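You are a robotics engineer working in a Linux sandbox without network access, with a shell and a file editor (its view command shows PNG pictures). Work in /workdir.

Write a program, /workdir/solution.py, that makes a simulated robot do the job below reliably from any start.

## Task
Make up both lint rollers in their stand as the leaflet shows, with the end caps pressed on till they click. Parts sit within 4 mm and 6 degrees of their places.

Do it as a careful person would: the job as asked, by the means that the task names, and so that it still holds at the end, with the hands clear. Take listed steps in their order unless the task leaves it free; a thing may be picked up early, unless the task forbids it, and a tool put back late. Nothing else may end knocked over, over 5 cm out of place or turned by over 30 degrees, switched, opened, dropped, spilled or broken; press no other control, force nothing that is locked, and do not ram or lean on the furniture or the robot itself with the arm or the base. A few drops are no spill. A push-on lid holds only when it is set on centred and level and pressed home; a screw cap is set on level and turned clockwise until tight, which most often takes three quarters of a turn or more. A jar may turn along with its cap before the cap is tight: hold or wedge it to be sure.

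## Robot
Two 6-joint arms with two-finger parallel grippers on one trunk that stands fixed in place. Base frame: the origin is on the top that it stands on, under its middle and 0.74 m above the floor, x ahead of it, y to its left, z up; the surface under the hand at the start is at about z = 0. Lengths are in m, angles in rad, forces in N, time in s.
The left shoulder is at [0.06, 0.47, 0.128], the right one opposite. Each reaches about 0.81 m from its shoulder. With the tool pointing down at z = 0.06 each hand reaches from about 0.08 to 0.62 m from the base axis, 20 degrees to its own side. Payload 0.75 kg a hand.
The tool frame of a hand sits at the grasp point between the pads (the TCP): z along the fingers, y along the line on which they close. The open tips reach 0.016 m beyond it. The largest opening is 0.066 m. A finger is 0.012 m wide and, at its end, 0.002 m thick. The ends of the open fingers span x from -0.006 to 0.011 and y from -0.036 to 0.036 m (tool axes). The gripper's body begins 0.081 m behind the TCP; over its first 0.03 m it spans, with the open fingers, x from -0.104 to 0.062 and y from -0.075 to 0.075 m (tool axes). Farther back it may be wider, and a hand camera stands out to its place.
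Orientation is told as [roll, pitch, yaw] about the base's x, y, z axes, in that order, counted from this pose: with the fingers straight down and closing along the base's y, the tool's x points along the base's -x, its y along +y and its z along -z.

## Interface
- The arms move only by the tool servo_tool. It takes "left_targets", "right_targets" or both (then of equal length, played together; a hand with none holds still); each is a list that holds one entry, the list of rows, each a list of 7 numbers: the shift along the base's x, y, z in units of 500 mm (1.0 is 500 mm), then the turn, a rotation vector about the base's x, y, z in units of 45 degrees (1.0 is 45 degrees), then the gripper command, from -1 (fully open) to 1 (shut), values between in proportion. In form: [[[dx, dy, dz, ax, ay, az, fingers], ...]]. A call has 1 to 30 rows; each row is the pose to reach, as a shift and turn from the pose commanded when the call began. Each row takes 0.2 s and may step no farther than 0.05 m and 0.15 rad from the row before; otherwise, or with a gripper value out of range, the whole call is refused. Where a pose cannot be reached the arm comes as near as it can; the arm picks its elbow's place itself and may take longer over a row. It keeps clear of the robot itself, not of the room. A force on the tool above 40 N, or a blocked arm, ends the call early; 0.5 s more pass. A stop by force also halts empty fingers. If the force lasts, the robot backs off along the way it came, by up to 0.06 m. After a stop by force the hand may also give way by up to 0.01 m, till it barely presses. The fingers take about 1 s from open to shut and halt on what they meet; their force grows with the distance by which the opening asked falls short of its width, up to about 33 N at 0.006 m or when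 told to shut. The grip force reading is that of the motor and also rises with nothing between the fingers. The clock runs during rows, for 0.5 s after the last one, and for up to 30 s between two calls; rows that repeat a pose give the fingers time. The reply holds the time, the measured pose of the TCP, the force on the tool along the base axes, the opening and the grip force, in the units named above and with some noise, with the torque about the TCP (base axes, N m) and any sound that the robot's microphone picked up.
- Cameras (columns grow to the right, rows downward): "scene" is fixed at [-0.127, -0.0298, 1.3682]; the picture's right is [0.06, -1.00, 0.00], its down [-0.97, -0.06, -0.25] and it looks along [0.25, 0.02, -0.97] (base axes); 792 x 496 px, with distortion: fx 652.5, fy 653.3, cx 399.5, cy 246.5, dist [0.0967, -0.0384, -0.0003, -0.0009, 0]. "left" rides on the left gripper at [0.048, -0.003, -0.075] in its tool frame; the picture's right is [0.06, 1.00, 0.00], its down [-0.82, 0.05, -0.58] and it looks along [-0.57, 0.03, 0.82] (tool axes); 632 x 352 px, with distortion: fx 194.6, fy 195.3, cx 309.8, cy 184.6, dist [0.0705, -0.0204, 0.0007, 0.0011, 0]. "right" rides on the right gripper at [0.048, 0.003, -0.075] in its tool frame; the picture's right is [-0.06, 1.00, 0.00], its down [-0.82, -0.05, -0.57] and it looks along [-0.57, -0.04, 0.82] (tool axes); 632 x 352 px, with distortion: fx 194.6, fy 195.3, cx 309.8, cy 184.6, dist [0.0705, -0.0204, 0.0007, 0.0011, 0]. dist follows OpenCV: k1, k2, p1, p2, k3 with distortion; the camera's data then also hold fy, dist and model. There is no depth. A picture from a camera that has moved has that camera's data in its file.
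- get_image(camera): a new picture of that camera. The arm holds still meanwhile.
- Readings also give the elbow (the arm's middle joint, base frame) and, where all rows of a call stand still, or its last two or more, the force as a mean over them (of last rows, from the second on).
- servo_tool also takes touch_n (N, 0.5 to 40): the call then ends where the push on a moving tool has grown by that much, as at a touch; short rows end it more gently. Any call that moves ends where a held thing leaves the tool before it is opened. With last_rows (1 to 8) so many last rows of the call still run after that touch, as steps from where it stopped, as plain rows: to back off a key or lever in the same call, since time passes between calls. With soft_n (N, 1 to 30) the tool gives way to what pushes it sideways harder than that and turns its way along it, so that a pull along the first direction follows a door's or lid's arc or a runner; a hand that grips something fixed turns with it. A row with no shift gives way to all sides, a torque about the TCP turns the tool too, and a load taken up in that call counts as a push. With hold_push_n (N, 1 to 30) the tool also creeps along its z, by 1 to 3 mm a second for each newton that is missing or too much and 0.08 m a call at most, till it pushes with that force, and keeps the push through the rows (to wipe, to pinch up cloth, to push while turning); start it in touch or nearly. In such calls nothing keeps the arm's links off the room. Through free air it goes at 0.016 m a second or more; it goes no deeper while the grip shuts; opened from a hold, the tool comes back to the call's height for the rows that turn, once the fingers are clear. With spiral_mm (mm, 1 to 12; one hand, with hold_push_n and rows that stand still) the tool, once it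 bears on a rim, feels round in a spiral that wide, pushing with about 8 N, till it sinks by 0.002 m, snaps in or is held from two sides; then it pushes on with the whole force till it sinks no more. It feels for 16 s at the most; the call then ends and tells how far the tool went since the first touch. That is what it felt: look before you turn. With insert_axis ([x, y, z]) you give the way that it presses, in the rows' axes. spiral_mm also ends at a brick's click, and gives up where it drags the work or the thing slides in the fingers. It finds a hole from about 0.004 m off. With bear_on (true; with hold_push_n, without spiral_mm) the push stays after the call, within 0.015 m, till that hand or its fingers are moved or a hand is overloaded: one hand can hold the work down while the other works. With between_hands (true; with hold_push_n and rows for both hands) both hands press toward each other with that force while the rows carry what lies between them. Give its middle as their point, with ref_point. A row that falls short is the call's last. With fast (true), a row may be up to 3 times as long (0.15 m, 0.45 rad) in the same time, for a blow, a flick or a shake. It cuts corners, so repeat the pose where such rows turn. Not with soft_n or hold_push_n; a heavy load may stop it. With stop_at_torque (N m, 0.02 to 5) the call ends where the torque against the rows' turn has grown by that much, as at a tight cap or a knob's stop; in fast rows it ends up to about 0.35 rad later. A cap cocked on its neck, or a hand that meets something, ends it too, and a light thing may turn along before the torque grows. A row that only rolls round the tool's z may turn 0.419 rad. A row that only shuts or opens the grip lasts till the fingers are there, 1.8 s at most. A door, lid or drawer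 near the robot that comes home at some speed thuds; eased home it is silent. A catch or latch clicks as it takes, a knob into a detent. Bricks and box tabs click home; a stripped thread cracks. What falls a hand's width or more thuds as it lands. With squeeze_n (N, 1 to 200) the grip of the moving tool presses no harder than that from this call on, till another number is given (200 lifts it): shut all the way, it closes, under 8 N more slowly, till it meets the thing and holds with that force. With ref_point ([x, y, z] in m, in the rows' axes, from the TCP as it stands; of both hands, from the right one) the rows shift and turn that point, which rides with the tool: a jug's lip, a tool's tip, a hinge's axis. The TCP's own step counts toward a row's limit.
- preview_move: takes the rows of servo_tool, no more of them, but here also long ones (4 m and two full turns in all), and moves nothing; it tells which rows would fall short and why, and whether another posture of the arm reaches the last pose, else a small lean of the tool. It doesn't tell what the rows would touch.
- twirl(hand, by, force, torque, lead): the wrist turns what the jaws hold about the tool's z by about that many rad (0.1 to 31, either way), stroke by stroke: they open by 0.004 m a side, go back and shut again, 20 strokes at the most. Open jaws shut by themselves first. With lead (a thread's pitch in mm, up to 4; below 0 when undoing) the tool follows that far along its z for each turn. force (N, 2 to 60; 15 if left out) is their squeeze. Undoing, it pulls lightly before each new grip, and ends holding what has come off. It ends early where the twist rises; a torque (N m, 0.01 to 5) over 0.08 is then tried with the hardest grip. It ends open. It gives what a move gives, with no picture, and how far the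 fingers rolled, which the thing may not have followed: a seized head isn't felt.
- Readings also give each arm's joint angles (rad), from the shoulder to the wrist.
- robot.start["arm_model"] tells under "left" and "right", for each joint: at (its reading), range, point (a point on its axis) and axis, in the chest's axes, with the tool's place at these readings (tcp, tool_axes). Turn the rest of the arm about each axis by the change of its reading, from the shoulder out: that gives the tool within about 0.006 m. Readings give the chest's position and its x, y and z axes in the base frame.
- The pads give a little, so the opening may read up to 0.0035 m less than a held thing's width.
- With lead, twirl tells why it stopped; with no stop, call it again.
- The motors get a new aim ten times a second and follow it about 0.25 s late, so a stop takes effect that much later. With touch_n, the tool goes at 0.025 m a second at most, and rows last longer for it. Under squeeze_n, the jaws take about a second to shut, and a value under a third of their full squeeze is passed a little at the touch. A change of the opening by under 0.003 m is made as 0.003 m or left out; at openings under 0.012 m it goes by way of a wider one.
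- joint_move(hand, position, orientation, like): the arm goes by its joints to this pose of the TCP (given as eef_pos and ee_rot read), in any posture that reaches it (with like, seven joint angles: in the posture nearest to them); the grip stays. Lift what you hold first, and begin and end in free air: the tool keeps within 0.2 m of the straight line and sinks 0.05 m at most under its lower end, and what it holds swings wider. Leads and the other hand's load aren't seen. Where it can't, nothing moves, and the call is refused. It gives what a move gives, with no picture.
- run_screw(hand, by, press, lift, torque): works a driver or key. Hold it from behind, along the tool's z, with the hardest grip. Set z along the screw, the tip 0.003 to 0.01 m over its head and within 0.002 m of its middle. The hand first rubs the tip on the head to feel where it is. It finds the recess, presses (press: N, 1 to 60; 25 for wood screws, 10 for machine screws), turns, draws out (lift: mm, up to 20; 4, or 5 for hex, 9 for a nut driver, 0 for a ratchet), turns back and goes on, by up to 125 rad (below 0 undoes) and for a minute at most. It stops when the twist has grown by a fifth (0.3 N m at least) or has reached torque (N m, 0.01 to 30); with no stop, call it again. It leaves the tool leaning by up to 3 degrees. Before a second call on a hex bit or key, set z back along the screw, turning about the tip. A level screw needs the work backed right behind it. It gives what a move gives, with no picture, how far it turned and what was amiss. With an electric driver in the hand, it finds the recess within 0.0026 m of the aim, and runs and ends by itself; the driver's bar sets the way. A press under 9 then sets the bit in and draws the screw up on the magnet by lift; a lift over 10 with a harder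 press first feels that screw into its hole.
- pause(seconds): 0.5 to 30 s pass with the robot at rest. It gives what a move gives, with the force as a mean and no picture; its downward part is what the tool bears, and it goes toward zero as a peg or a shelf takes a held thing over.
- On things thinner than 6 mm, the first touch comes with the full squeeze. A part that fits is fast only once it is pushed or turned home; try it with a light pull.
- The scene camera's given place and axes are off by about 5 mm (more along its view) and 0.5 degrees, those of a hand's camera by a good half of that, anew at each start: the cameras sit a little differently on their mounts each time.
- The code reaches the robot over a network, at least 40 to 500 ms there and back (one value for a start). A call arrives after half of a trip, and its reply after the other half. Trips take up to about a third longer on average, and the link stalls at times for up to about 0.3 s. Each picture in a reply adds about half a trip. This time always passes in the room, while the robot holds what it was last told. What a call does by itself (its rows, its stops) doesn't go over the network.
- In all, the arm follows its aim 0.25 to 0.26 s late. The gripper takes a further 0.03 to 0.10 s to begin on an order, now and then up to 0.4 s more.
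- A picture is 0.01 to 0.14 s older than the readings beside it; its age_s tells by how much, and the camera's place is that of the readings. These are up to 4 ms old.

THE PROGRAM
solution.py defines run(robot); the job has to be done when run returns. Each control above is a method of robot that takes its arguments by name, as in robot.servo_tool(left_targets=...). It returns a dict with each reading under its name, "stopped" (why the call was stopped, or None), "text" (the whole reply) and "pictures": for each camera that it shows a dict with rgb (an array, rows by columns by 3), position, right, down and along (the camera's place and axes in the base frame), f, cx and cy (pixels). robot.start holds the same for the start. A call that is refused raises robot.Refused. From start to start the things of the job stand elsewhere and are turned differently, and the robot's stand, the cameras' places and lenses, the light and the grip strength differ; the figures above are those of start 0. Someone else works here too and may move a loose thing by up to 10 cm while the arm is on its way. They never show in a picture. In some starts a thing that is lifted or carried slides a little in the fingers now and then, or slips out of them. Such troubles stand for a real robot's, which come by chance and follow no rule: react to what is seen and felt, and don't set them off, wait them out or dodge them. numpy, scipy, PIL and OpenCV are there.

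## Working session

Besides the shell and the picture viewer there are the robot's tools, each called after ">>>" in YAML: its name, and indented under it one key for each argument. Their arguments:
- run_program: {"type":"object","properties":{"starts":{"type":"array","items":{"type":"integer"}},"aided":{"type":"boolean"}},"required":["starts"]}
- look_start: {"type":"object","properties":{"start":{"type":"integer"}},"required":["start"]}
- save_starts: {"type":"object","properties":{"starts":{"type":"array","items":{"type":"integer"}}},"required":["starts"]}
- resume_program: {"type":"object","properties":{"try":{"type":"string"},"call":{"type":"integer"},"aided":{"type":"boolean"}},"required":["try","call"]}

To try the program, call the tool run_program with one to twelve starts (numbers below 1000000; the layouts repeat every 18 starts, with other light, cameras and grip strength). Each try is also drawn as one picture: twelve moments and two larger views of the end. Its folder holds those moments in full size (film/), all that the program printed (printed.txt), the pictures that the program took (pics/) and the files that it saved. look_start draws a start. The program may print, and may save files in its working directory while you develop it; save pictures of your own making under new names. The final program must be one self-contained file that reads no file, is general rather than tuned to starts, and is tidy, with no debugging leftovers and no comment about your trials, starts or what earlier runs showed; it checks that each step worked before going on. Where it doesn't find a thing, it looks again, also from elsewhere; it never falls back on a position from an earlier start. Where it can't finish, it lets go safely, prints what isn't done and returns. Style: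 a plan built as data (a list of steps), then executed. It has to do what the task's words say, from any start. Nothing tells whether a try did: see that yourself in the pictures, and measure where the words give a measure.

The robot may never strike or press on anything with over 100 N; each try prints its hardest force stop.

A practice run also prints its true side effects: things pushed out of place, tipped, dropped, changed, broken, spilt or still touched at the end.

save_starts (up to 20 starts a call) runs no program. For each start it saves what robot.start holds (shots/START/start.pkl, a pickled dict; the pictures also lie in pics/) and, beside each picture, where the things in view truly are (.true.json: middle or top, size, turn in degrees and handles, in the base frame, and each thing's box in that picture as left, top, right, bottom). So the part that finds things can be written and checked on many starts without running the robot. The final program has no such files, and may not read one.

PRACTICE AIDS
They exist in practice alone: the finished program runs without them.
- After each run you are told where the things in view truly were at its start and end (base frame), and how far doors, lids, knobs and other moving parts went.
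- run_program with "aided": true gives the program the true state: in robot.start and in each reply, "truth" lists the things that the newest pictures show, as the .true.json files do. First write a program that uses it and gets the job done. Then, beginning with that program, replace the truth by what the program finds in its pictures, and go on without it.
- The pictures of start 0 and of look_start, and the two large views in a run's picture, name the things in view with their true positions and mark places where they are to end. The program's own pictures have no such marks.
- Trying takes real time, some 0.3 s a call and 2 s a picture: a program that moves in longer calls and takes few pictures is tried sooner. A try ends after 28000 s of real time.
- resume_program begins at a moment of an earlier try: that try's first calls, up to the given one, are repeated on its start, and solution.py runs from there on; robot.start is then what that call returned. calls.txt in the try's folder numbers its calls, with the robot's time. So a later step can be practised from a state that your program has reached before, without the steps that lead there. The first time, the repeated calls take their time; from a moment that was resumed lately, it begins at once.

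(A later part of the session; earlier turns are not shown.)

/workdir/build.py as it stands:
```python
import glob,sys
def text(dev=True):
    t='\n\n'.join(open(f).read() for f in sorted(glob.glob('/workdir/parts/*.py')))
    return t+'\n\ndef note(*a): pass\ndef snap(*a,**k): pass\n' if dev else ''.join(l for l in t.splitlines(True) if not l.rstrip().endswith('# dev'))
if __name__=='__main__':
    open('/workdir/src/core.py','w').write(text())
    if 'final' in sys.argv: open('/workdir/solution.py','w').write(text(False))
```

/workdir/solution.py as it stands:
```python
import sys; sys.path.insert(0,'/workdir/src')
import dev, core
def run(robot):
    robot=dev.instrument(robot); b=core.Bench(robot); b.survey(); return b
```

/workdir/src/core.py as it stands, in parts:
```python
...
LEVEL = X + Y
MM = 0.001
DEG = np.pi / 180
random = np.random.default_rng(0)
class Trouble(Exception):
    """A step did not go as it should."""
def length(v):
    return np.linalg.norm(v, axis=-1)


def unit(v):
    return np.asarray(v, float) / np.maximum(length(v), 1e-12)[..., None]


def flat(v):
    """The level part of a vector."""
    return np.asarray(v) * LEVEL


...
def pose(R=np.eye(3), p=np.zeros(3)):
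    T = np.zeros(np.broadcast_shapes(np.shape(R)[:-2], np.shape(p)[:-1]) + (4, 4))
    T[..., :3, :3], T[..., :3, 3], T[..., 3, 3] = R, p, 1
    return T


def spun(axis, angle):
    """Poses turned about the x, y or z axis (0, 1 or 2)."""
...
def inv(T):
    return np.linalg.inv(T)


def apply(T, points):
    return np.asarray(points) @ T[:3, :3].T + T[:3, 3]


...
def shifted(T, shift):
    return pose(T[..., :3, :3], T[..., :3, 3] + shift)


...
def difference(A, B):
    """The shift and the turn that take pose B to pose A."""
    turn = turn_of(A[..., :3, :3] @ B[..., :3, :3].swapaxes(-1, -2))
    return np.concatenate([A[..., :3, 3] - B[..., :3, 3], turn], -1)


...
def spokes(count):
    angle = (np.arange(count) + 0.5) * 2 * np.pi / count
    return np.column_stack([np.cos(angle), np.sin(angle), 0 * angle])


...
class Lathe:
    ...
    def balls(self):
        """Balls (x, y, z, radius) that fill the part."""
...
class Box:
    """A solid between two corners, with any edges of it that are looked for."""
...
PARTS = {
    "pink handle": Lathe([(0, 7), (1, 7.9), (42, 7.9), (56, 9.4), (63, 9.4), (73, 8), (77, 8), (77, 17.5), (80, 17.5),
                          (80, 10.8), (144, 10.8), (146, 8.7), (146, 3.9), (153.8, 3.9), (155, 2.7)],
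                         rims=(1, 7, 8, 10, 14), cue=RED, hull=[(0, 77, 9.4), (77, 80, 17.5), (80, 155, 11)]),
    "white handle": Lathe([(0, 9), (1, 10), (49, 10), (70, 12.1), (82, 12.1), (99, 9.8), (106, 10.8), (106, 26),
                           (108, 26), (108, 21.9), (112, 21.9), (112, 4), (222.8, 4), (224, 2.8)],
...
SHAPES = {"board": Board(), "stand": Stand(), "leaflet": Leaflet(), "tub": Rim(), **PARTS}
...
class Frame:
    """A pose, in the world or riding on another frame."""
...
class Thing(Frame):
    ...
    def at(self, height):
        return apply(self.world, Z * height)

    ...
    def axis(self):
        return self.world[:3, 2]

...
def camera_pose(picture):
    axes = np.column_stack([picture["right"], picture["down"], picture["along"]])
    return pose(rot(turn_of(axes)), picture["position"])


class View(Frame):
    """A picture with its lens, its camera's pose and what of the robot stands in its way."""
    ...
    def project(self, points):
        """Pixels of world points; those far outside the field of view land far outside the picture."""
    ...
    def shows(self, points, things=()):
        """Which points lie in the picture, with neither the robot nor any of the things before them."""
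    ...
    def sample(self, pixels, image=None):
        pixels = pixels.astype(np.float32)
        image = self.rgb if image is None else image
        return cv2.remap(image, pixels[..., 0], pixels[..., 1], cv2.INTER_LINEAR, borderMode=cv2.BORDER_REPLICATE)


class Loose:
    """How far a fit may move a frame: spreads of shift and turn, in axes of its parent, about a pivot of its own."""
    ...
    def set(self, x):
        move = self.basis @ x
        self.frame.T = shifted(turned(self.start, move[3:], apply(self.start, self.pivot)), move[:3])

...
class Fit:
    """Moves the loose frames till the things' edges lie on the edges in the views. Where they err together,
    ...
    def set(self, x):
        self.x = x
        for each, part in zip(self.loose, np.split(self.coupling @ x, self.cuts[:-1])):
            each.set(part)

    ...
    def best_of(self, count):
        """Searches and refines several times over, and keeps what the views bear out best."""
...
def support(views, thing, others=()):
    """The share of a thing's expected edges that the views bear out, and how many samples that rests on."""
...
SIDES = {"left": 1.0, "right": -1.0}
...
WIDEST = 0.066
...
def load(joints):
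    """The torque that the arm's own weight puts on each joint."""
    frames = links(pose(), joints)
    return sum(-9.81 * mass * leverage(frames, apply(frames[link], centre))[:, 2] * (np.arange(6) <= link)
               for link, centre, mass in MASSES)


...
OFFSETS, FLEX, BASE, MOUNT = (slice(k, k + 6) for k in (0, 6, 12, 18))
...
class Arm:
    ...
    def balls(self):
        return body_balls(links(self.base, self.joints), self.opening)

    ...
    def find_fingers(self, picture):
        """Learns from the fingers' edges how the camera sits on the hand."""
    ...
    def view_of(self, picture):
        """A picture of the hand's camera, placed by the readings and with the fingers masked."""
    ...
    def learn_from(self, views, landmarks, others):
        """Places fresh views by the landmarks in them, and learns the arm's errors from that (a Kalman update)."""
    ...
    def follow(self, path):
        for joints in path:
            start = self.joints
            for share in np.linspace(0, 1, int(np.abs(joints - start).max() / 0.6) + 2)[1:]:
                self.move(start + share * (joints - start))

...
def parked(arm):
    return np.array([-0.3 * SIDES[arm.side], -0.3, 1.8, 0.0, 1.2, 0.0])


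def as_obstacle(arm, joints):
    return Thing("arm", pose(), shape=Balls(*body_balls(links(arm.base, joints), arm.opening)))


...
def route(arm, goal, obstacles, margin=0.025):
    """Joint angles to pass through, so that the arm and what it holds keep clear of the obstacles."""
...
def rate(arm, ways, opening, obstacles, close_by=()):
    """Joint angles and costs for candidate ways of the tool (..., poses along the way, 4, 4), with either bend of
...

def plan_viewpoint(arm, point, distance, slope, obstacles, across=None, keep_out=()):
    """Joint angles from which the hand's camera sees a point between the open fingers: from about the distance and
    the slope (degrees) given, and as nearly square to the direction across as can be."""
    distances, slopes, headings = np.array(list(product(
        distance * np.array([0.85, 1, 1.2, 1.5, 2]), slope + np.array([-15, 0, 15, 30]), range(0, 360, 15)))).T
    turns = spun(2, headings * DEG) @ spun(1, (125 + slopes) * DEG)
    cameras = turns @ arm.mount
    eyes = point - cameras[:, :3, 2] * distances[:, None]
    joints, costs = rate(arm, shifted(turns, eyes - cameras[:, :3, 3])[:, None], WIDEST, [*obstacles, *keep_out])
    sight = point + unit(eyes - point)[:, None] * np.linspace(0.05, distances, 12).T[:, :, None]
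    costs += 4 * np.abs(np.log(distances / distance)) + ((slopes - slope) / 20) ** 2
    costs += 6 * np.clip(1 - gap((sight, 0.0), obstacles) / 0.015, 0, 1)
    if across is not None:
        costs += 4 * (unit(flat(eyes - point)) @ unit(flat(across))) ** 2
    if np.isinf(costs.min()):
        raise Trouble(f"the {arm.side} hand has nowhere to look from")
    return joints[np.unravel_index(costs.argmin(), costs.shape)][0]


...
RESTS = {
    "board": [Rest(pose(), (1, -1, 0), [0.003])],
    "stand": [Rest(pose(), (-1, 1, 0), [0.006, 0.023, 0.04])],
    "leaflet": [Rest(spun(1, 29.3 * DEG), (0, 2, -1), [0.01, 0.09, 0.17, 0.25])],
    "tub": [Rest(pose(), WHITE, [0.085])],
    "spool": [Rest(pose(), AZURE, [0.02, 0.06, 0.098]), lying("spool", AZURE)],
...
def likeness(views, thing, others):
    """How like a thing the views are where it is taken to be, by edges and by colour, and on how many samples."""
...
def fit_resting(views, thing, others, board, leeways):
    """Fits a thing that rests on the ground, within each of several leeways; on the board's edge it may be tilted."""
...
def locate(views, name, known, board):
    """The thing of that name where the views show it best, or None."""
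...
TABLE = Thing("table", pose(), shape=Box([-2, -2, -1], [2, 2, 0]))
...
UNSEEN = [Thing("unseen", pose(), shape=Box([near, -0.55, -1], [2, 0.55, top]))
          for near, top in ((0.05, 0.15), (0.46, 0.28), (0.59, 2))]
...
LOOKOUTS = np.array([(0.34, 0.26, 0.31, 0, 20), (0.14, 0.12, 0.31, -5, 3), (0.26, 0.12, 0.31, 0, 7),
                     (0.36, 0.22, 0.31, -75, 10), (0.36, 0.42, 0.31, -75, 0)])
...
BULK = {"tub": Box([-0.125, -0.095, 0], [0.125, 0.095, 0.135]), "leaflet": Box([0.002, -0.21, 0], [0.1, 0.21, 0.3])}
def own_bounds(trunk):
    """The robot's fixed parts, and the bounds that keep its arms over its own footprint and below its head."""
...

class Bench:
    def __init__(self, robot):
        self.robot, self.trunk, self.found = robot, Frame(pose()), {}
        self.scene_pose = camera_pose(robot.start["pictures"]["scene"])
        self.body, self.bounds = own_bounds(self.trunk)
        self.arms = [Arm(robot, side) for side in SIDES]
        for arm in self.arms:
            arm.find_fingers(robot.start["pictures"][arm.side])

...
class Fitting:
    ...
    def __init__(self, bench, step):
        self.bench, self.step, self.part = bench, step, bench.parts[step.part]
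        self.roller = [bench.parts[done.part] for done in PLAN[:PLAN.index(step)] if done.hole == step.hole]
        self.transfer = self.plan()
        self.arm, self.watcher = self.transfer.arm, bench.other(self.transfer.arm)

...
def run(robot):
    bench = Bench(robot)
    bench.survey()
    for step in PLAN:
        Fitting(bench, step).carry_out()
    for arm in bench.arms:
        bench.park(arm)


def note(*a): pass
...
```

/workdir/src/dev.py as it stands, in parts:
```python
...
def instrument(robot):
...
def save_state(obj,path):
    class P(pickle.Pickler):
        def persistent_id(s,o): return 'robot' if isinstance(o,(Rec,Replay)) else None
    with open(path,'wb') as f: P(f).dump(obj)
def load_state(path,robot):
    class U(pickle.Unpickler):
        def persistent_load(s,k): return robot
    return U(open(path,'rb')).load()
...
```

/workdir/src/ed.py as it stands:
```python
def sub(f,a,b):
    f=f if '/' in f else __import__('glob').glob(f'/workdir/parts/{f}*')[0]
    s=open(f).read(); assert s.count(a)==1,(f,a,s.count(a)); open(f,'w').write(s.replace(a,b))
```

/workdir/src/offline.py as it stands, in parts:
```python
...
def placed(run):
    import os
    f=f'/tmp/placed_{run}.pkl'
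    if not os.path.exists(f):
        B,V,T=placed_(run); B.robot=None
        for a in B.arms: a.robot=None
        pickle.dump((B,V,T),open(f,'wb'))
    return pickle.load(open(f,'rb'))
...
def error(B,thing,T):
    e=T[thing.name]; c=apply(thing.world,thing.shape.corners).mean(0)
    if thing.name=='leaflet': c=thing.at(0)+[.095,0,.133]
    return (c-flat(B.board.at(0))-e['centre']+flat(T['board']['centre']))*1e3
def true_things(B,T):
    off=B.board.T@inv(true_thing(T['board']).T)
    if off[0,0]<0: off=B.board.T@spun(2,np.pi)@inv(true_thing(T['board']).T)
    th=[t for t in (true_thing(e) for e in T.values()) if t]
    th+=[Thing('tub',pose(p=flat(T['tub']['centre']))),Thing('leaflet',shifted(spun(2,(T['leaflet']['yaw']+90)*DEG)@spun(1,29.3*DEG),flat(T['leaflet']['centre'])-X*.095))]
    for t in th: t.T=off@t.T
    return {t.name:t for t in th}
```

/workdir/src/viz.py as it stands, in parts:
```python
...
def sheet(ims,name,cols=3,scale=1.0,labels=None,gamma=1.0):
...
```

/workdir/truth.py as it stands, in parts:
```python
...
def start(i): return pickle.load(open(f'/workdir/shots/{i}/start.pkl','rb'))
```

View /workdir/pics/a.png

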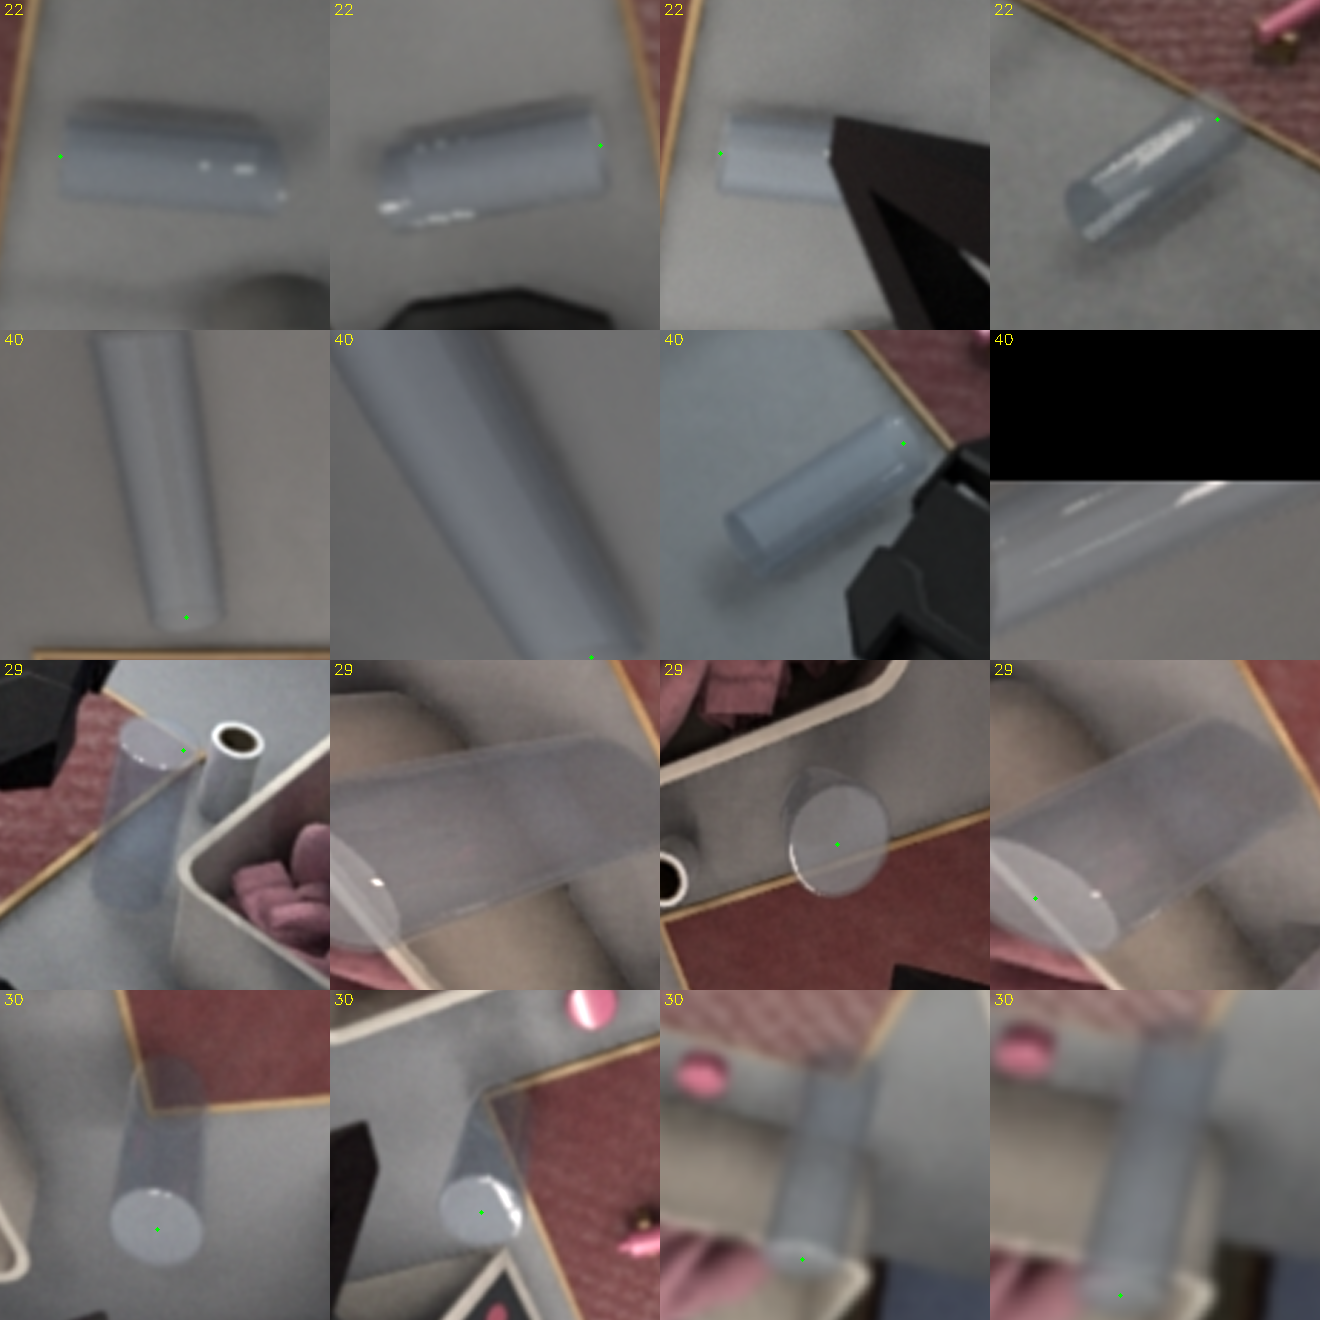

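```bash
cd /workdir && python3 - <<'E'
import sys,json,glob; sys.path.insert(0,'/workdir'); 
for f in glob.glob('shots/4/pics/*scene*.true.json'):
    T=json.load(open(f))
    for e in (T if isinstance(T,list) else T.get('things',T)):
        if 'cover' in e['name'] or 'handle' in e['name']: print(e)
E
sed -n 1,30p src/shapefit.py
```

```text
{'name': 'pink roller handle', 'centre': [0.362, -0.131, 0.03], 'size': [0.035, 0.035, 0.155], 'yaw': -90.0, 'tilt': 90, 'foot_top_z': [0.01, 0.05], 'box': [435, 279, 464, 302]}
{'name': 'white roller handle', 'centre': [0.367, 0.269, 0.037], 'size': [0.052, 0.052, 0.224], 'yaw': -90.0, 'tilt': 90, 'foot_top_z': [0.007, 0.066], 'box': [327, 200, 392, 231]}
{'name': 'clear roller cover', 'centre': [0.131, -0.176, 0.025], 'size': [0.05, 0.05, 0.13], 'yaw': -86.0, 'tilt': 90, 'foot_top_z': [-0.005, 0.054], 'box': [372, 316, 428, 364]}
from core import *
def true_thing(x):
    names={'pink roller handle':'pink handle','white roller handle':'white handle','short sticky roll':'short roll','long sticky roll':'long roll','blue spool':'spool','clear roller cover':'cover','pink end cap':'pink cap','white end cap':'white cap','roller stand':'stand','red felt board':'board'}
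    if x['name'] not in names: return None
    n=names[x['name']]; c=np.array(x['centre'])
    if n=='board': return Thing(n,pose(rot(Z*(x['yaw']+90)*DEG),flat(c)),shape=Board())
    if n=='stand': return Thing(n,pose(rot(Z*(x['yaw']+90)*DEG),c-Z*.023),shape=Stand())
    ax=Z if x['tilt']<45 else rot(Z*(x['yaw']+90)*DEG)@X
    return Thing(n,axis_pose(c-ax*PARTS[n].height/2,ax))
def rls(A,b,w):
    x=np.zeros(A.shape[1])
    for s in (2,1,.7,.5,.5):
        ww=w/(1+((b-A@x)/s)**2)**2; H=A.T*ww@A+np.eye(len(x))/(.003**2); x=np.linalg.solve(H,A.T*ww@b)
    return x*1000,np.sqrt(np.diag(np.linalg.inv(H)))*1000
def report(name,pairs):
    R=[]
    for v,t,others in pairs:
        o=Outline(v,t,others)
        if len(o.local): R.append(np.column_stack([o.local,o.pull@t.world[:3,:3],*o.match(2.0)]))
    if not R: return
    R=np.vstack(R); P,G,d,w=R[:,:3],R[:,3:6],R[:,6],R[:,7]; sh=pairs[0][1].shape; print(name)
    if name in('board','stand'):
        hx,hy=sh.half-.0055 if name=='board' else sh.half
        for k,h in ((0,hx),(1,hy)):
            for s in (1,-1):
                m=np.isclose(P[:,k],s*h)&np.isclose(P[:,2],sh.height); print('  side',k,s,*rls(np.c_[G[m,k]*s,G[m,2]],d[m],w[m]))
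        if name=='stand':
            for n,(y,r) in sh.holes.items():
                m=length(P[:,:2]-[0,y])<.015; rad=unit(flat(P[m]-[0,y,0])); print('  ',n,*rls(np.c_[G[m,:2],(G[m]*rad).sum(1)],d[m],w[m]))
        return
```

```bash
cd /workdir && cat > t43.py <<'E'
import sys,time,glob; sys.path.insert(0,'/workdir/src')
from offline import *; import viz
np.set_printoptions(precision=2)
for s in sys.argv[1:]:
    B,V,T=placed(glob.glob(f'runs/01[4-9]_start{s}')[0][5:]); th=true_things(B,T); t=th['cover']; known=list(th.values())+B.body
    print(s,t.axis)
    for z,out in ((0,-1),(.13,1)):
        R=[]
        for v in V:
            eye=apply(inv(t.world),v.eye)-Z*z; face=out*unit(eye)[2]
            if face<.2: continue
            rad=spokes(36); rad=rad[rad@unit(flat(eye))>.6]
            rim=apply(t.world,rad*.025+Z*z); a=apply(t.world,rad*.013+Z*z); b=2*rim-a
            ok=v.shows(a,known)&v.shows(b,known)
            if ok.sum()<3: continue
            ca,cb=(np.log(v.sample(v.project(p[ok])[None])[0]+12) for p in (a,b))
            R.append((round(face,2),round(float(length(v.project(a)-v.project(b)).mean())),round(float(np.median((ca-cb).mean(1))),2)))
        print('  end',z,R)
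E
python3 t43.py 22 40 19 20 30 34 26 27
```

```text
22 [ 1.    0.08 -0.  ]
  end 0 [(0.59, 6, -0.16)]
  end 0.13 []
40 [ 1.    0.06 -0.  ]
  end 0 [(0.29, 6, -0.12)]
  end 0.13 [(0.33, 13, -0.08)]
19 [ 0.  0.  1.]
  end 0 []
  end 0.13 [(0.56, 21, 0.26), (0.89, 38, 0.2), (0.7, 19, 0.26)]
20 [ 0.  0.  1.]
  end 0 []
  end 0.13 [(0.77, 9, 0.35), (0.86, 33, 0.41), (0.68, 18, 0.33), (0.93, 46, 0.71)]
30 [ 0.  0.  1.]
  end 0 []
  end 0.13 [(0.37, 5, 0.21), (0.3, 4, 0.08), (0.77, 17, 0.3), (0.81, 14, 0.4)]
34 [ 0.  0.  1.]
  end 0 []
  end 0.13 [(0.7, 12, 0.37), (0.58, 21, 0.2), (0.34, 6, 0.16), (0.84, 26, 0.38), (0.91, 24, 0.38), (0.91, 29, 0.55)]
26 [ 0.  0.  1.]
  end 0 []
  end 0.13 [(0.96, 17, 0.62), (0.37, 5, 0.2), (0.3, 5, 0.16), (0.88, 24, 0.59), (0.75, 21, 0.46)]
27 [ 0.  0.  1.]
  end 0 []
  end 0.13 [(0.43, 8, 0.24), (0.81, 28, 0.51), (0.65, 17, 0.38), (0.35, 9, 0.27)]
```

```bash
cd /workdir && python3 - <<'E'
import sys; sys.path.insert(0,'src')
from ed import sub
s=open('parts/75_bench.py').read()
s=s[:s.index('class Bench:')]+'''def fixtures_by(thing):
    """What stays behind where a thing is first seen: the rests under a handle, the wall behind the leaflet."""
    if thing.name.endswith("handle"):
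        rest, heading = Box([-0.007, -0.022, 0], [0.007, 0.022, 0.037]), spun(2, np.arctan2(*thing.axis[1::-1]))
        return [Thing("rest", shifted(heading, flat(thing.at(z))), shape=rest) for z in (0.016, thing.shape.height - 0.022)]
    if thing.name == "leaflet":
        return [Thing("wall", pose(p=thing.at(0)), shape=Box([0.21, -2, -1], [2, 2, 2]))]
    return []


class Bench:
    def __init__(self, robot):
        self.robot, self.trunk, self.found, self.fixtures, self.unsure = robot, Frame(pose()), {}, {}, True
        self.scene_pose = camera_pose(robot.start["pictures"]["scene"])
        self.body, self.bounds = own_bounds(self.trunk)
        self.arms = [Arm(robot, side) for side in SIDES]
        for arm in self.arms:
            arm.find_fingers(robot.start["pictures"][arm.side])

    def other(self, arm):
        return self.arms[arm is self.arms[0]]

    @property
    def board(self):
        return self.found["board"]

    @property
    def stand(self):
        return self.found["stand"]

    @property
    def ground(self):
        return [TABLE, self.board]

    @property
    def things(self):
        return self.along_with(self.found.values())

    def along_with(self, things):
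        """The things with all that belongs to them, and the robot's fixed parts."""
        bulk = [Thing(thing.name, pose(), thing, BULK[thing.name]) for thing in things if thing.name in BULK]
        return [*things, *bulk, *sum(self.fixtures.values(), []), *self.body]

    def obstacles(self, *but):
        return [thing for thing in (*self.bounds, TABLE, *self.things, *UNSEEN * self.unsure) if thing not in but]

    def go(self, arm, joints):
        other = self.other(arm)
        if np.abs(joints - arm.joints).max() > 0.03:
            arm.follow(route(arm, joints, [*self.obstacles(arm.held), as_obstacle(other, other.joints)]))

    def park(self, arm):
        self.go(arm, parked(arm))

    def picture(self, camera):
        return self.robot.get_image(camera=camera)["pictures"][camera]

    def glance(self, arm, picture=None):
        view = arm.view_of(picture or self.picture(arm.side))
        view.robot_balls = self.other(arm).balls()
        return view

    def look(self, arm):
        view = self.glance(arm)
        was = view.T  # dev
        any(arm.learn_from([view], landmarks, self.things) for landmarks in ([self.board, self.stand], [self.board]))
        note("look", arm.side, difference(view.T, was) * 1e3, view.placed, [np.round(support([view], t, self.things), 2).tolist() for t in (self.board, self.stand)])  # dev
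        return view

    def overview(self, picture=None):
        view = View(picture or self.picture("scene"))
        view.robot_balls = [np.concatenate(each) for each in zip(*(arm.balls() for arm in self.arms))]
        view.T, view.placed = self.scene_pose, True
        return view

    def tour(self, arm, scatter):
        """Views of the bench from an arm's lookouts, or from near them; a hand that is not free looks from its rest."""
        lookouts = LOOKOUTS + scatter * random.uniform(-1, 1, LOOKOUTS.shape) * [0.04, 0.05, 0.01, 25, 10]
        *places, headings, tilts = (lookouts * [1, SIDES[arm.side], 1, SIDES[arm.side] * DEG, DEG]).T
        tools = shifted(spun(2, headings) @ spun(1, np.pi - tilts), np.transpose(places))
        joints, costs = rate(arm, tools[:, None], WIDEST, self.obstacles())
        views = []
        for lookout in (*joints[0, (costs[0] < 5) & (arm.held is None), 0], parked(arm)):
            self.go(arm, lookout)
            views.append(self.glance(arm))
        return views

    def place(self, scene, tours):
        """Brings the views into one frame by the board; tells whether that worked."""
        board = self.found.pop("board", None)
        if not board:
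            board = locate([scene, *sum(tours, [])], "board", self.body, None)
            if not board:
                return False
            loose = [Loose(board, LEVEL * 5 * MM, Z * DEG), Loose(scene, 5 * MM, 0.3 * DEG)]
            Fit([scene], [board], loose, self.body).best_of(3)
            note("board fit", support([scene], board, self.body), board.T[:3, 3] * 1e3)  # dev
        if not all(arm.learn_from(views, [board], self.things) for arm, views in zip(self.arms, tours)):
            return False
        note("place", [[round(support([v], board, self.body)[0], 2) for v in views] for views in tours], *[arm.error[BASE] * 1e3 for arm in self.arms])  # dev
        self.found["board"] = board
        self.trunk.T = pose(p=flat(np.mean([arm.error[BASE][:3] for arm in self.arms], axis=0)))
        return True

    def search(self, scene, views, lost):
        """Looks in placed views for the lost things and for any that have gone; gives those that it cannot find."""
        sure = [thing for name, thing in self.found.items() if name not in lost and not self.gone(views, thing)]
        missing = set()
        for name in RESTS:
            if self.found.get(name) not in sure:
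                thing = locate(views, name, self.along_with([each for each in sure if not each.parent
                                                             or self.stand in sure]), self.board)
                if not thing:
                    missing.add(name)
                    continue
                note("found", name, thing.at(0) * 1e3, thing.axis, sorted(round(r[0], 2) for r in locate.results)[::-1][:5])  # dev
                self.fixtures.setdefault(name, fixtures_by(thing))
                self.found.setdefault(name, thing).T = thing.T
                sure.append(self.found[name])
                if name not in PARTS:
                    Fit([scene], sure, [Loose(scene, 6 * MM, 0.3 * DEG)], self.things).best_of(3)
                    self.scene_pose = scene.T
        return missing

    def gone(self, views, thing):
        if thing.parent or thing is self.board:
            return False
        share, count = likeness(views, thing, self.things)
        return count > 40 and share < 0.25

    def survey(self, lost):
        """Looks over the bench till the lost things are found, each time from other places."""
        for scatter in (0, 1, 1):
            self.unsure = True
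            for arm in self.arms[::-1]:
                self.park(arm)
            tours, scene = [self.tour(arm, scatter) for arm in self.arms], self.overview()
            if self.place(scene, tours):
                lost = self.search(scene, [scene, *sum(tours, [])], set(lost) - {"board"})
                if not lost:
                    self.unsure = False
                    return
        raise Trouble("cannot find the " + ", ".join(sorted(lost)))
'''
open('parts/75_bench.py','w').write(s)
s=open('parts/80_work.py').read().replace('bench.parts','bench.found').replace('bench.survey()','bench.survey(SHAPES)')
open('parts/80_work.py','w').write(s)
open('exp_ends.py','w').write('''import sys; sys.path.insert(0,'/workdir/src')
import dev, core
from core import *
def run(robot):
    robot=dev.instrument(robot); b=core.Bench(robot); b.survey(SHAPES); dev.save_state(b,'state.pkl'); t=b.found['cover']; V=[]
    for z,out in ((0,-1),(.13,1)):
      for slope in (30,50):
        for arm in b.arms:
            o=b.other(arm); obs=[*b.obstacles(),as_obstacle(o,parked(o))]
            try:
                j,c=plan_viewpoint(arm,t.at(z),.15,slope,obs,None,out*t.axis); core.note(arm.side,z,slope,c)
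                if c>8: continue
                b.park(o); b.go(arm,j); V.append(b.look(arm))
            except Trouble as e: core.note(e)
    dev.save_state((b,V),'views.pkl')
''')
sub('60','obstacles, across=None, keep_out=()):','obstacles, across=None, side=None):')
sub('60','WIDEST, [*obstacles, *keep_out])','WIDEST, obstacles)')
sub('60','''    if np.isinf(costs.min()):
        raise Trouble(f"the {arm.side} hand has nowhere''','''    if side is not None:
        costs += 8 * (1 - unit(flat(eyes - point)) @ unit(flat(side)))
    if np.isinf(costs.min()):
        raise Trouble(f"the {arm.side} hand has nowhere''')
sub('60','costs.shape)][0]\n','costs.shape)][0], costs.min()\n')
E
python3 build.py; cp exp_ends.py solution.py
```

```text
(no output)
```

>>> run_program:
  starts: [58,76,94]
  aided: true

```text
start 58: the program ran to its end; ended at 123 s after 93 calls; force stops 0; side effects: none; picture: runs/017_start58/film.png
truly, at the start (base frame, m): pink roller handle middle [0.362, -0.131, 0.03], turned -90.0 degrees; short sticky roll middle [0.28, 0.106, 0.04], turned -70.0 degrees; white roller handle middle [0.367, 0.269, 0.037], turned -90.0 degrees; blue spool middle [0.352, 0.393, 0.059], turned -144.0 degrees; long sticky roll middle [0.45, 0.373, 0.058], turned 137.0 degrees; clear roller cover middle [0.131, -0.176, 0.025], turned -86.0 degrees; pink end cap middle [0.427, -0.253, 0.016], turned -171.0 degrees; white end cap middle [0.201, 0.305, 0.008], turned -40.0 degrees; roller stand middle [0.365, 0.068, 0.031], turned -90.0 degrees; red felt board middle [0.365, 0.068, 0.019], turned -90.0 degrees; lint roller leaflet middle [0.627, 0.111, 0.133], turned -91.0 degrees; pink t-shirt middle [0.434, -0.456, 0.041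], its own corners (two of the hem, then the upper outer ends) [[0.515, -0.46, 0.006], [0.429, -0.479, 0.006], [0.413, -0.374, 0.015], [0.492, -0.515, 0.01]], the middle of its top edge [0.339, -0.403, 0.006], 16% lying open; small washing tub middle [0.44, -0.452, 0.045], turned 90.0 degrees
truly, at the end (base frame, m): pink roller handle middle [0.362, -0.131, 0.03], turned -90.0 degrees; short sticky roll middle [0.28, 0.106, 0.04], turned -70.0 degrees; white roller handle middle [0.367, 0.269, 0.037], turned -90.0 degrees; blue spool middle [0.352, 0.393, 0.059], turned -144.0 degrees; long sticky roll middle [0.45, 0.373, 0.058], turned 137.0 degrees; clear roller cover middle [0.131, -0.176, 0.025], turned -86.0 degrees; pink end cap middle [0.427, -0.253, 0.016], turned -171.0 degrees; white end cap middle [0.201, 0.305, 0.008], turned -40.0 degrees; roller stand middle [0.365, 0.068, 0.031], turned -90.0 degrees; red felt board middle [0.365, 0.068, 0.019], turned -90.0 degrees; pink t-shirt middle [0.434, -0.456, 0.041], its own corners (two of the hem, then the upper outer ends) [[0.515, -0.46, 0.006], [0.429, -0.479, 0.006], [0.413, -0.374, 0.015], [0.492, -0.515, 0.01]], the middle of its top edge [0.339, -0.403, 0.006], 16% lying open; small washing tub middle [0.44, -0.452, 0.045], turned 90.0 degrees; lint roller leaflet middle [0.627, 0.111, 0.133], turned -91.0 degrees

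start 76: the program ran to its end; ended at 107 s after 79 calls; force stops 0; side effects: none; picture: runs/017_start76/film.png
truly, at the start (base frame, m): pink roller handle middle [0.363, -0.131, 0.03], turned -90.0 degrees; short sticky roll middle [0.28, 0.106, 0.04], turned -70.0 degrees; white roller handle middle [0.367, 0.269, 0.037], turned -90.0 degrees; blue spool middle [0.352, 0.393, 0.059], turned -144.0 degrees; long sticky roll middle [0.45, 0.373, 0.058], turned 137.0 degrees; clear roller cover middle [0.131, -0.176, 0.025], turned -86.0 degrees; pink end cap middle [0.427, -0.253, 0.016], turned -171.0 degrees; white end cap middle [0.201, 0.305, 0.008], turned -40.0 degrees; roller stand middle [0.365, 0.068, 0.031], turned -90.0 degrees; red felt board middle [0.365, 0.068, 0.019], turned -90.0 degrees; lint roller leaflet middle [0.627, 0.111, 0.133], turned -91.0 degrees
truly, at the end (base frame, m): pink roller handle middle [0.363, -0.131, 0.03], turned -90.0 degrees; short sticky roll middle [0.28, 0.106, 0.04], turned -70.0 degrees; white roller handle middle [0.367, 0.269, 0.037], turned -90.0 degrees; blue spool middle [0.352, 0.393, 0.059], turned -144.0 degrees; long sticky roll middle [0.45, 0.373, 0.058], turned 137.0 degrees; clear roller cover middle [0.131, -0.176, 0.025], turned -86.0 degrees; pink end cap middle [0.427, -0.253, 0.016], turned -171.0 degrees; white end cap middle [0.201, 0.305, 0.008], turned -40.0 degrees; roller stand middle [0.365, 0.068, 0.031], turned -90.0 degrees; red felt board middle [0.365, 0.068, 0.019], turned -90.0 degrees; pink t-shirt middle [0.434, -0.456, 0.041], its own corners (two of the hem, then the upper outer ends) [[0.515, -0.459, 0.006], [0.429, -0.479, 0.006], [0.414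, -0.374, 0.015], [0.492, -0.515, 0.01]], the middle of its top edge [0.339, -0.402, 0.006], 16% lying open; small washing tub middle [0.44, -0.452, 0.045], turned 90.0 degrees; lint roller leaflet middle [0.627, 0.111, 0.133], turned -91.0 degrees

start 94: the program ran to its end; ended at 128 s after 79 calls; force stops 0; side effects: none; picture: runs/017_start94/film.png
truly, at the start (base frame, m): pink roller handle middle [0.363, -0.131, 0.03], turned -90.0 degrees; short sticky roll middle [0.28, 0.106, 0.04], turned -70.0 degrees; white roller handle middle [0.367, 0.269, 0.037], turned -90.0 degrees; blue spool middle [0.352, 0.393, 0.059], turned -144.0 degrees; long sticky roll middle [0.45, 0.373, 0.058], turned 137.0 degrees; clear roller cover middle [0.131, -0.176, 0.025], turned -86.0 degrees; pink end cap middle [0.427, -0.253, 0.016], turned -171.0 degrees; white end cap middle [0.201, 0.305, 0.008], turned -40.0 degrees; roller stand middle [0.365, 0.068, 0.031], turned -90.0 degrees; red felt board middle [0.365, 0.068, 0.019], turned -90.0 degrees; lint roller leaflet middle [0.627, 0.111, 0.133], turned -91.0 degrees; pink t-shirt middle [0.434, -0.456, 0.041], its own corners (two of the hem, then the upper outer ends) [[0.515, -0.459, 0.006], [0.429, -0.479, 0.006], [0.414, -0.374, 0.015], [0.492, -0.515, 0.01]], the middle of its top edge [0.339, -0.402, 0.006], 16% lying open; small washing tub middle [0.44, -0.452, 0.045], turned 90.0 degrees
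truly, at the end (base frame, m): pink roller handle middle [0.363, -0.131, 0.03], turned -90.0 degrees; short sticky roll middle [0.28, 0.106, 0.04], turned -70.0 degrees; white roller handle middle [0.367, 0.269, 0.037], turned -90.0 degrees; blue spool middle [0.352, 0.393, 0.059], turned -144.0 degrees; long sticky roll middle [0.45, 0.373, 0.058], turned 137.0 degrees; clear roller cover middle [0.131, -0.176, 0.025], turned -86.0 degrees; pink end cap middle [0.427, -0.253, 0.016], turned -171.0 degrees; white end cap middle [0.201, 0.305, 0.008], turned -40.0 degrees; roller stand middle [0.365, 0.068, 0.031], turned -90.0 degrees; red felt board middle [0.365, 0.068, 0.019], turned -90.0 degrees; pink t-shirt middle [0.434, -0.456, 0.041], its own corners (two of the hem, then the upper outer ends) [[0.515, -0.459, 0.006], [0.429, -0.479, 0.006], [0.414, -0.374, 0.015], [0.492, -0.515, 0.01]], the middle of its top edge [0.339, -0.402, 0.006], 16% lying open; small washing tub middle [0.44, -0.452, 0.045], turned 90.0 degrees; lint roller leaflet middle [0.627, 0.111, 0.133], turned -91.0 degrees
```

```bash
cd /workdir && cat runs/017_start58/out.txt | cut -c1-200 | grep -v look; grep -h "cover\|^[0-9]* \(left\|right\)" runs/017_start[79]*/out.txt; cat > t44.py <<'E'
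import sys,time,glob; sys.path.insert(0,'/workdir/src')
from offline import *; import viz
ims=[];lab=[]
for r in sorted(glob.glob('runs/017*')):
    B,V=dev.load_state(r+'/views.pkl',None); t=B.found['cover']; known=B.things
    for v in V[-4:]:
        k=1.3; c=v.project(t.middle)
        M=np.array([[k,0,165-k*c[0]],[0,k,165-k*c[1]]]); im=cv2.warpAffine(v.rgb,M,(330,330),flags=cv2.INTER_CUBIC)
        im=np.clip(im*110/np.median(im[100:230,100:230]),0,255).astype(np.uint8)
        cv2.circle(im,tuple((M@[*v.project(t.at(.13)),1]).astype(int)),2,(0,255,0),-1)
        ims.append(im[::-1,::-1]); lab.append(r[-2:]+' eye %.2f'%(v.eye-t.middle)[0])
viz.sheet(ims,'a',4,labels=lab)
E
python3 t44.py
```

```text
37 board fit (0.9634938685496645, 187) [ 380.5   67.4    0. ]
37 place [[0.8, 0.88, 0.9, 0.89, 0.84, 0.84], [0.96, 0.91, 0.93, 0.91, 0.87, 0.96]] [ 8.  -3.   0.5  2.5 -5.8 -0.5] [ 8.2  1.4  1.4 -0.8 -4.8 -0.2]
37 found stand [ 380.2   66.8    8. ] [ 0.  0.  1.] [0.89, 0.78, 0.53, 0.5, 0.41]
37 found leaflet [ 548.   112.8    0. ] [ 0.5 -0.   0.9] [0.79, 0.78, 0.3, 0.28, 0.26]
37 found tub [ 453.6 -455.4    0. ] [ 0.  0.  1.] [0.65, 0.65, 0.56, 0.56, 0.4]
37 found spool [ 368.   393.1    8. ] [ 0.  0.  1.] [0.78, 0.44, 0.38, 0.35, 0.34]
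37 found pink handle [ 300.1 -131.5   30. ] [ 1.  0.  0.] [0.84, 0.67, 0.66, 0.62, 0.58]
37 found pink cap [ 442.4 -254.3    8. ] [ 0.  0.  1.] [0.77, 0.5, 0.5, 0.38, 0.32]
37 found white handle [ 270.2  268.5   37.5] [ 1. -0.  0.] [0.9, 0.67, 0.55, 0.54, 0.5]
37 found long roll [ 466.5  372.7    8. ] [ 0.  0.  1.] [0.77, 0.75, 0.44, 0.37, 0.36]
37 found short roll [ 295.4  104.7    8. ] [ 0.  0.  1.] [0.81, 0.73, 0.46, 0.45, 0.41]
37 found white cap [ 216.3  304.6    0. ] [ 0.  0.  1.] [0.75, 0.44, 0.43]
37 found cover [  80.9 -180.9   25. ] [ 1.   0.1 -0. ] [0.56, 0.54, 0.32, 0.31, 0.29]
37 left 0 30 5.35
37 no clear way for the left arm
37 right 0 30 0.78
43 left 0 50 7.29
52 right 0 50 0.44
61 left 0.13 30 4.17
69 right 0.13 30 0.97
78 left 0.13 50 4.99
86 right 0.13 50 0.79
37 found cover [  67.2 -184.9   25. ] [ 1.   0.1  0. ] [0.55, 0.55, 0.3, 0.29, 0.29]
37 left 0 30 5.4
37 right 0 30 0.75
45 left 0 50 8.21
45 right 0 50 0.41
47 left 0.13 30 4.22
54 right 0.13 30 0.99
62 left 0.13 50 4.91
71 right 0.13 50 0.81
37 found cover [  53.6 -179.1   25. ] [ 1.   0.1 -0. ] [0.63, 0.49, 0.32, 0.32, 0.3]
37 left 0 30 5.34
38 right 0 30 0.77
44 left 0 50 8.06
44 right 0 50 0.43
46 left 0.13 30 4.31
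54 right 0.13 30 0.98
62 left 0.13 50 5.0
71 right 0.13 50 0.8
```

View /workdir/pics/a.png

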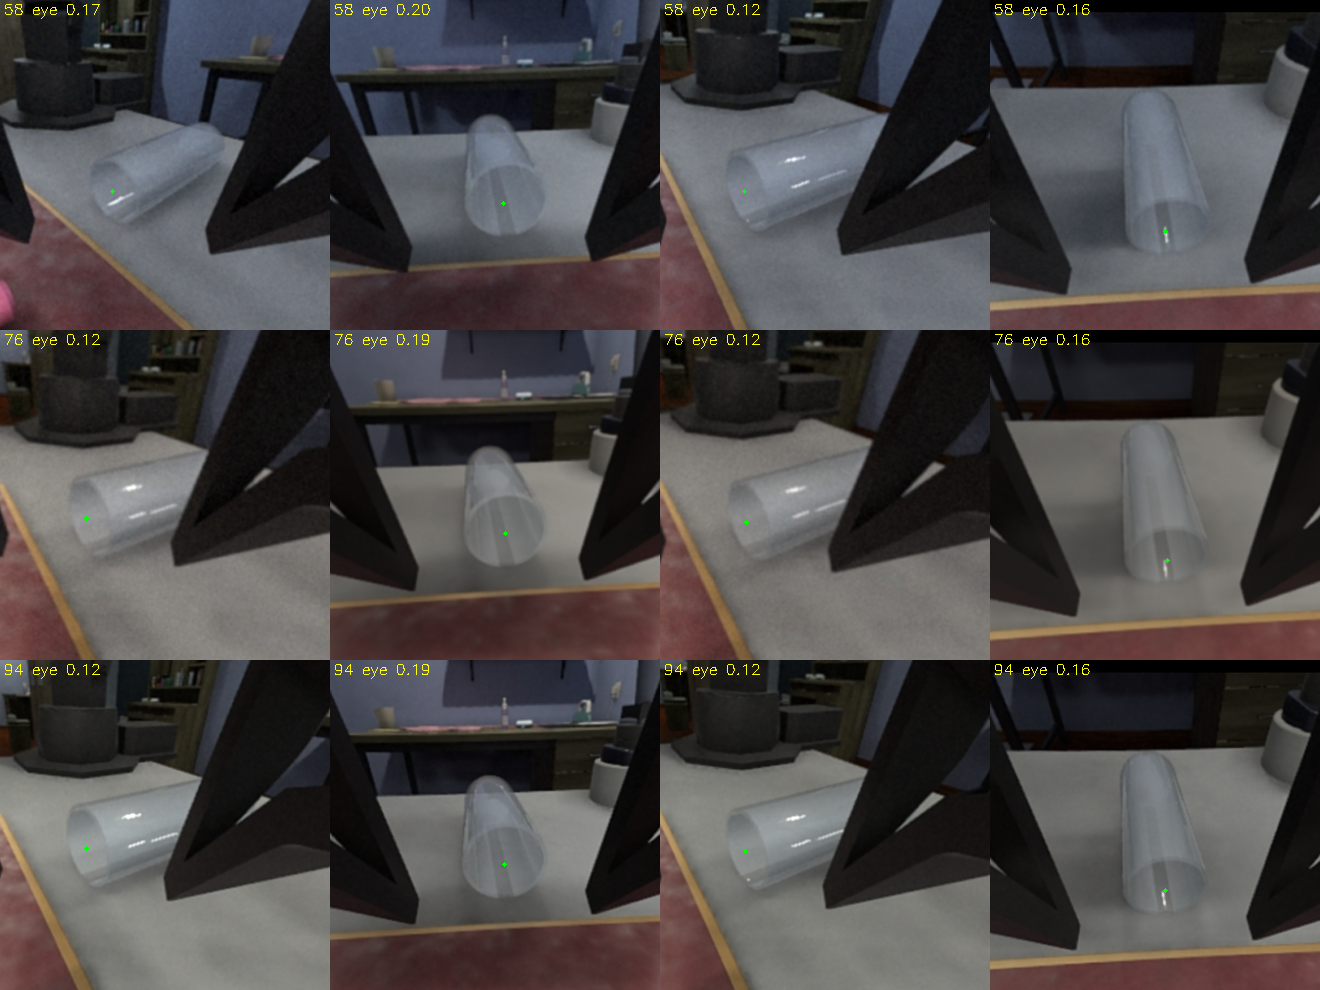

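```bash
cd /workdir && sed -i 's/V\[-4:\]/V[:-4]/' t44.py && python3 t44.py; cat > t45.py <<'E'
import sys,time,glob; sys.path.insert(0,'/workdir/src')
from offline import *; import viz
np.set_printoptions(precision=2)
for r in sorted(glob.glob('runs/017*')):
    B,V=dev.load_state(r+'/views.pkl',None); t=B.found['cover']; known=B.things
    print(r,[round(likeness([v],t,known)[0],2) for v in V],[v.placed for v in V]); fit_resting(V,t,known,B.board,[2*MM]); print([round(likeness([v],t,known)[0],2) for v in V])
    for z,out in ((0,-1),(.13,1)):
        R=[]
        for v in V:
            eye=apply(inv(t.world),v.eye)-Z*z; face=out*unit(eye)[2]
            if face<.2: continue
            rad=spokes(36); rad=rad[rad@unit(flat(eye))>.6]
            rim=apply(t.world,rad*.025+Z*z); a=apply(t.world,rad*.013+Z*z); b=2*rim-a
            ok=v.shows(a,known)&v.shows(b,known)
            if ok.sum()<3: continue
            ca,cb=(np.log(v.sample(v.project(p[ok])[None])[0]+12) for p in (a,b))
            R.append((round(face,2),np.round(np.median(ca-cb,0),2)))
        print('  end',z,R)
E
python3 t45.py
```

```text
runs/017_start58 [0.15, 0.4, 0.39, 0.58, 0.44, 0.68, 0.45] [True, False, True, True, True, True, True]
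[0.14, 0.4, 0.41, 0.57, 0.47, 0.66, 0.47]
  end 0 [(0.85, array([-0.2 , -0.14, -0.11], dtype=float32)), (0.65, array([-0.14, -0.13, -0.12], dtype=float32))]
  end 0.13 [(0.62, array([ 0.04,  0.04,  0.06], dtype=float32)), (0.87, array([-0.01, -0.04, -0.05], dtype=float32)), (0.42, array([ 0.04,  0.05,  0.06], dtype=float32)), (0.63, array([ 0.05,  0.06,  0.08], dtype=float32))]
runs/017_start76 [0.18, 0.44, 0.49, 0.44, 0.52, 0.4] [False, True, True, True, True, True]
[0.18, 0.34, 0.6, 0.54, 0.67, 0.47]
  end 0 [(0.85, array([-0.18, -0.14, -0.09], dtype=float32)), (0.63, array([-0.13, -0.12, -0.12], dtype=float32))]
  end 0.13 [(0.44, array([ 0.04,  0.06,  0.08], dtype=float32)), (0.87, array([-0.05, -0.05, -0.05], dtype=float32)), (0.42, array([ 0.03,  0.05,  0.04], dtype=float32)), (0.65, array([-0.04, -0.01,  0.01], dtype=float32))]
runs/017_start94 [0.24, 0.36, 0.47, 0.55, 0.59, 0.54] [False, True, True, True, True, True]
[0.25, 0.34, 0.6, 0.56, 0.69, 0.54]
  end 0 [(0.85, array([-0.16, -0.08, -0.04], dtype=float32)), (0.63, array([-0.14, -0.13, -0.08], dtype=float32))]
  end 0.13 [(0.43, array([ 0.07,  0.05,  0.06], dtype=float32)), (0.87, array([-0.04, -0.06, -0.09], dtype=float32)), (0.41, array([ 0.01,  0.03,  0.04], dtype=float32)), (0.65, array([-0.03, -0.02,  0.01], dtype=float32))]
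```

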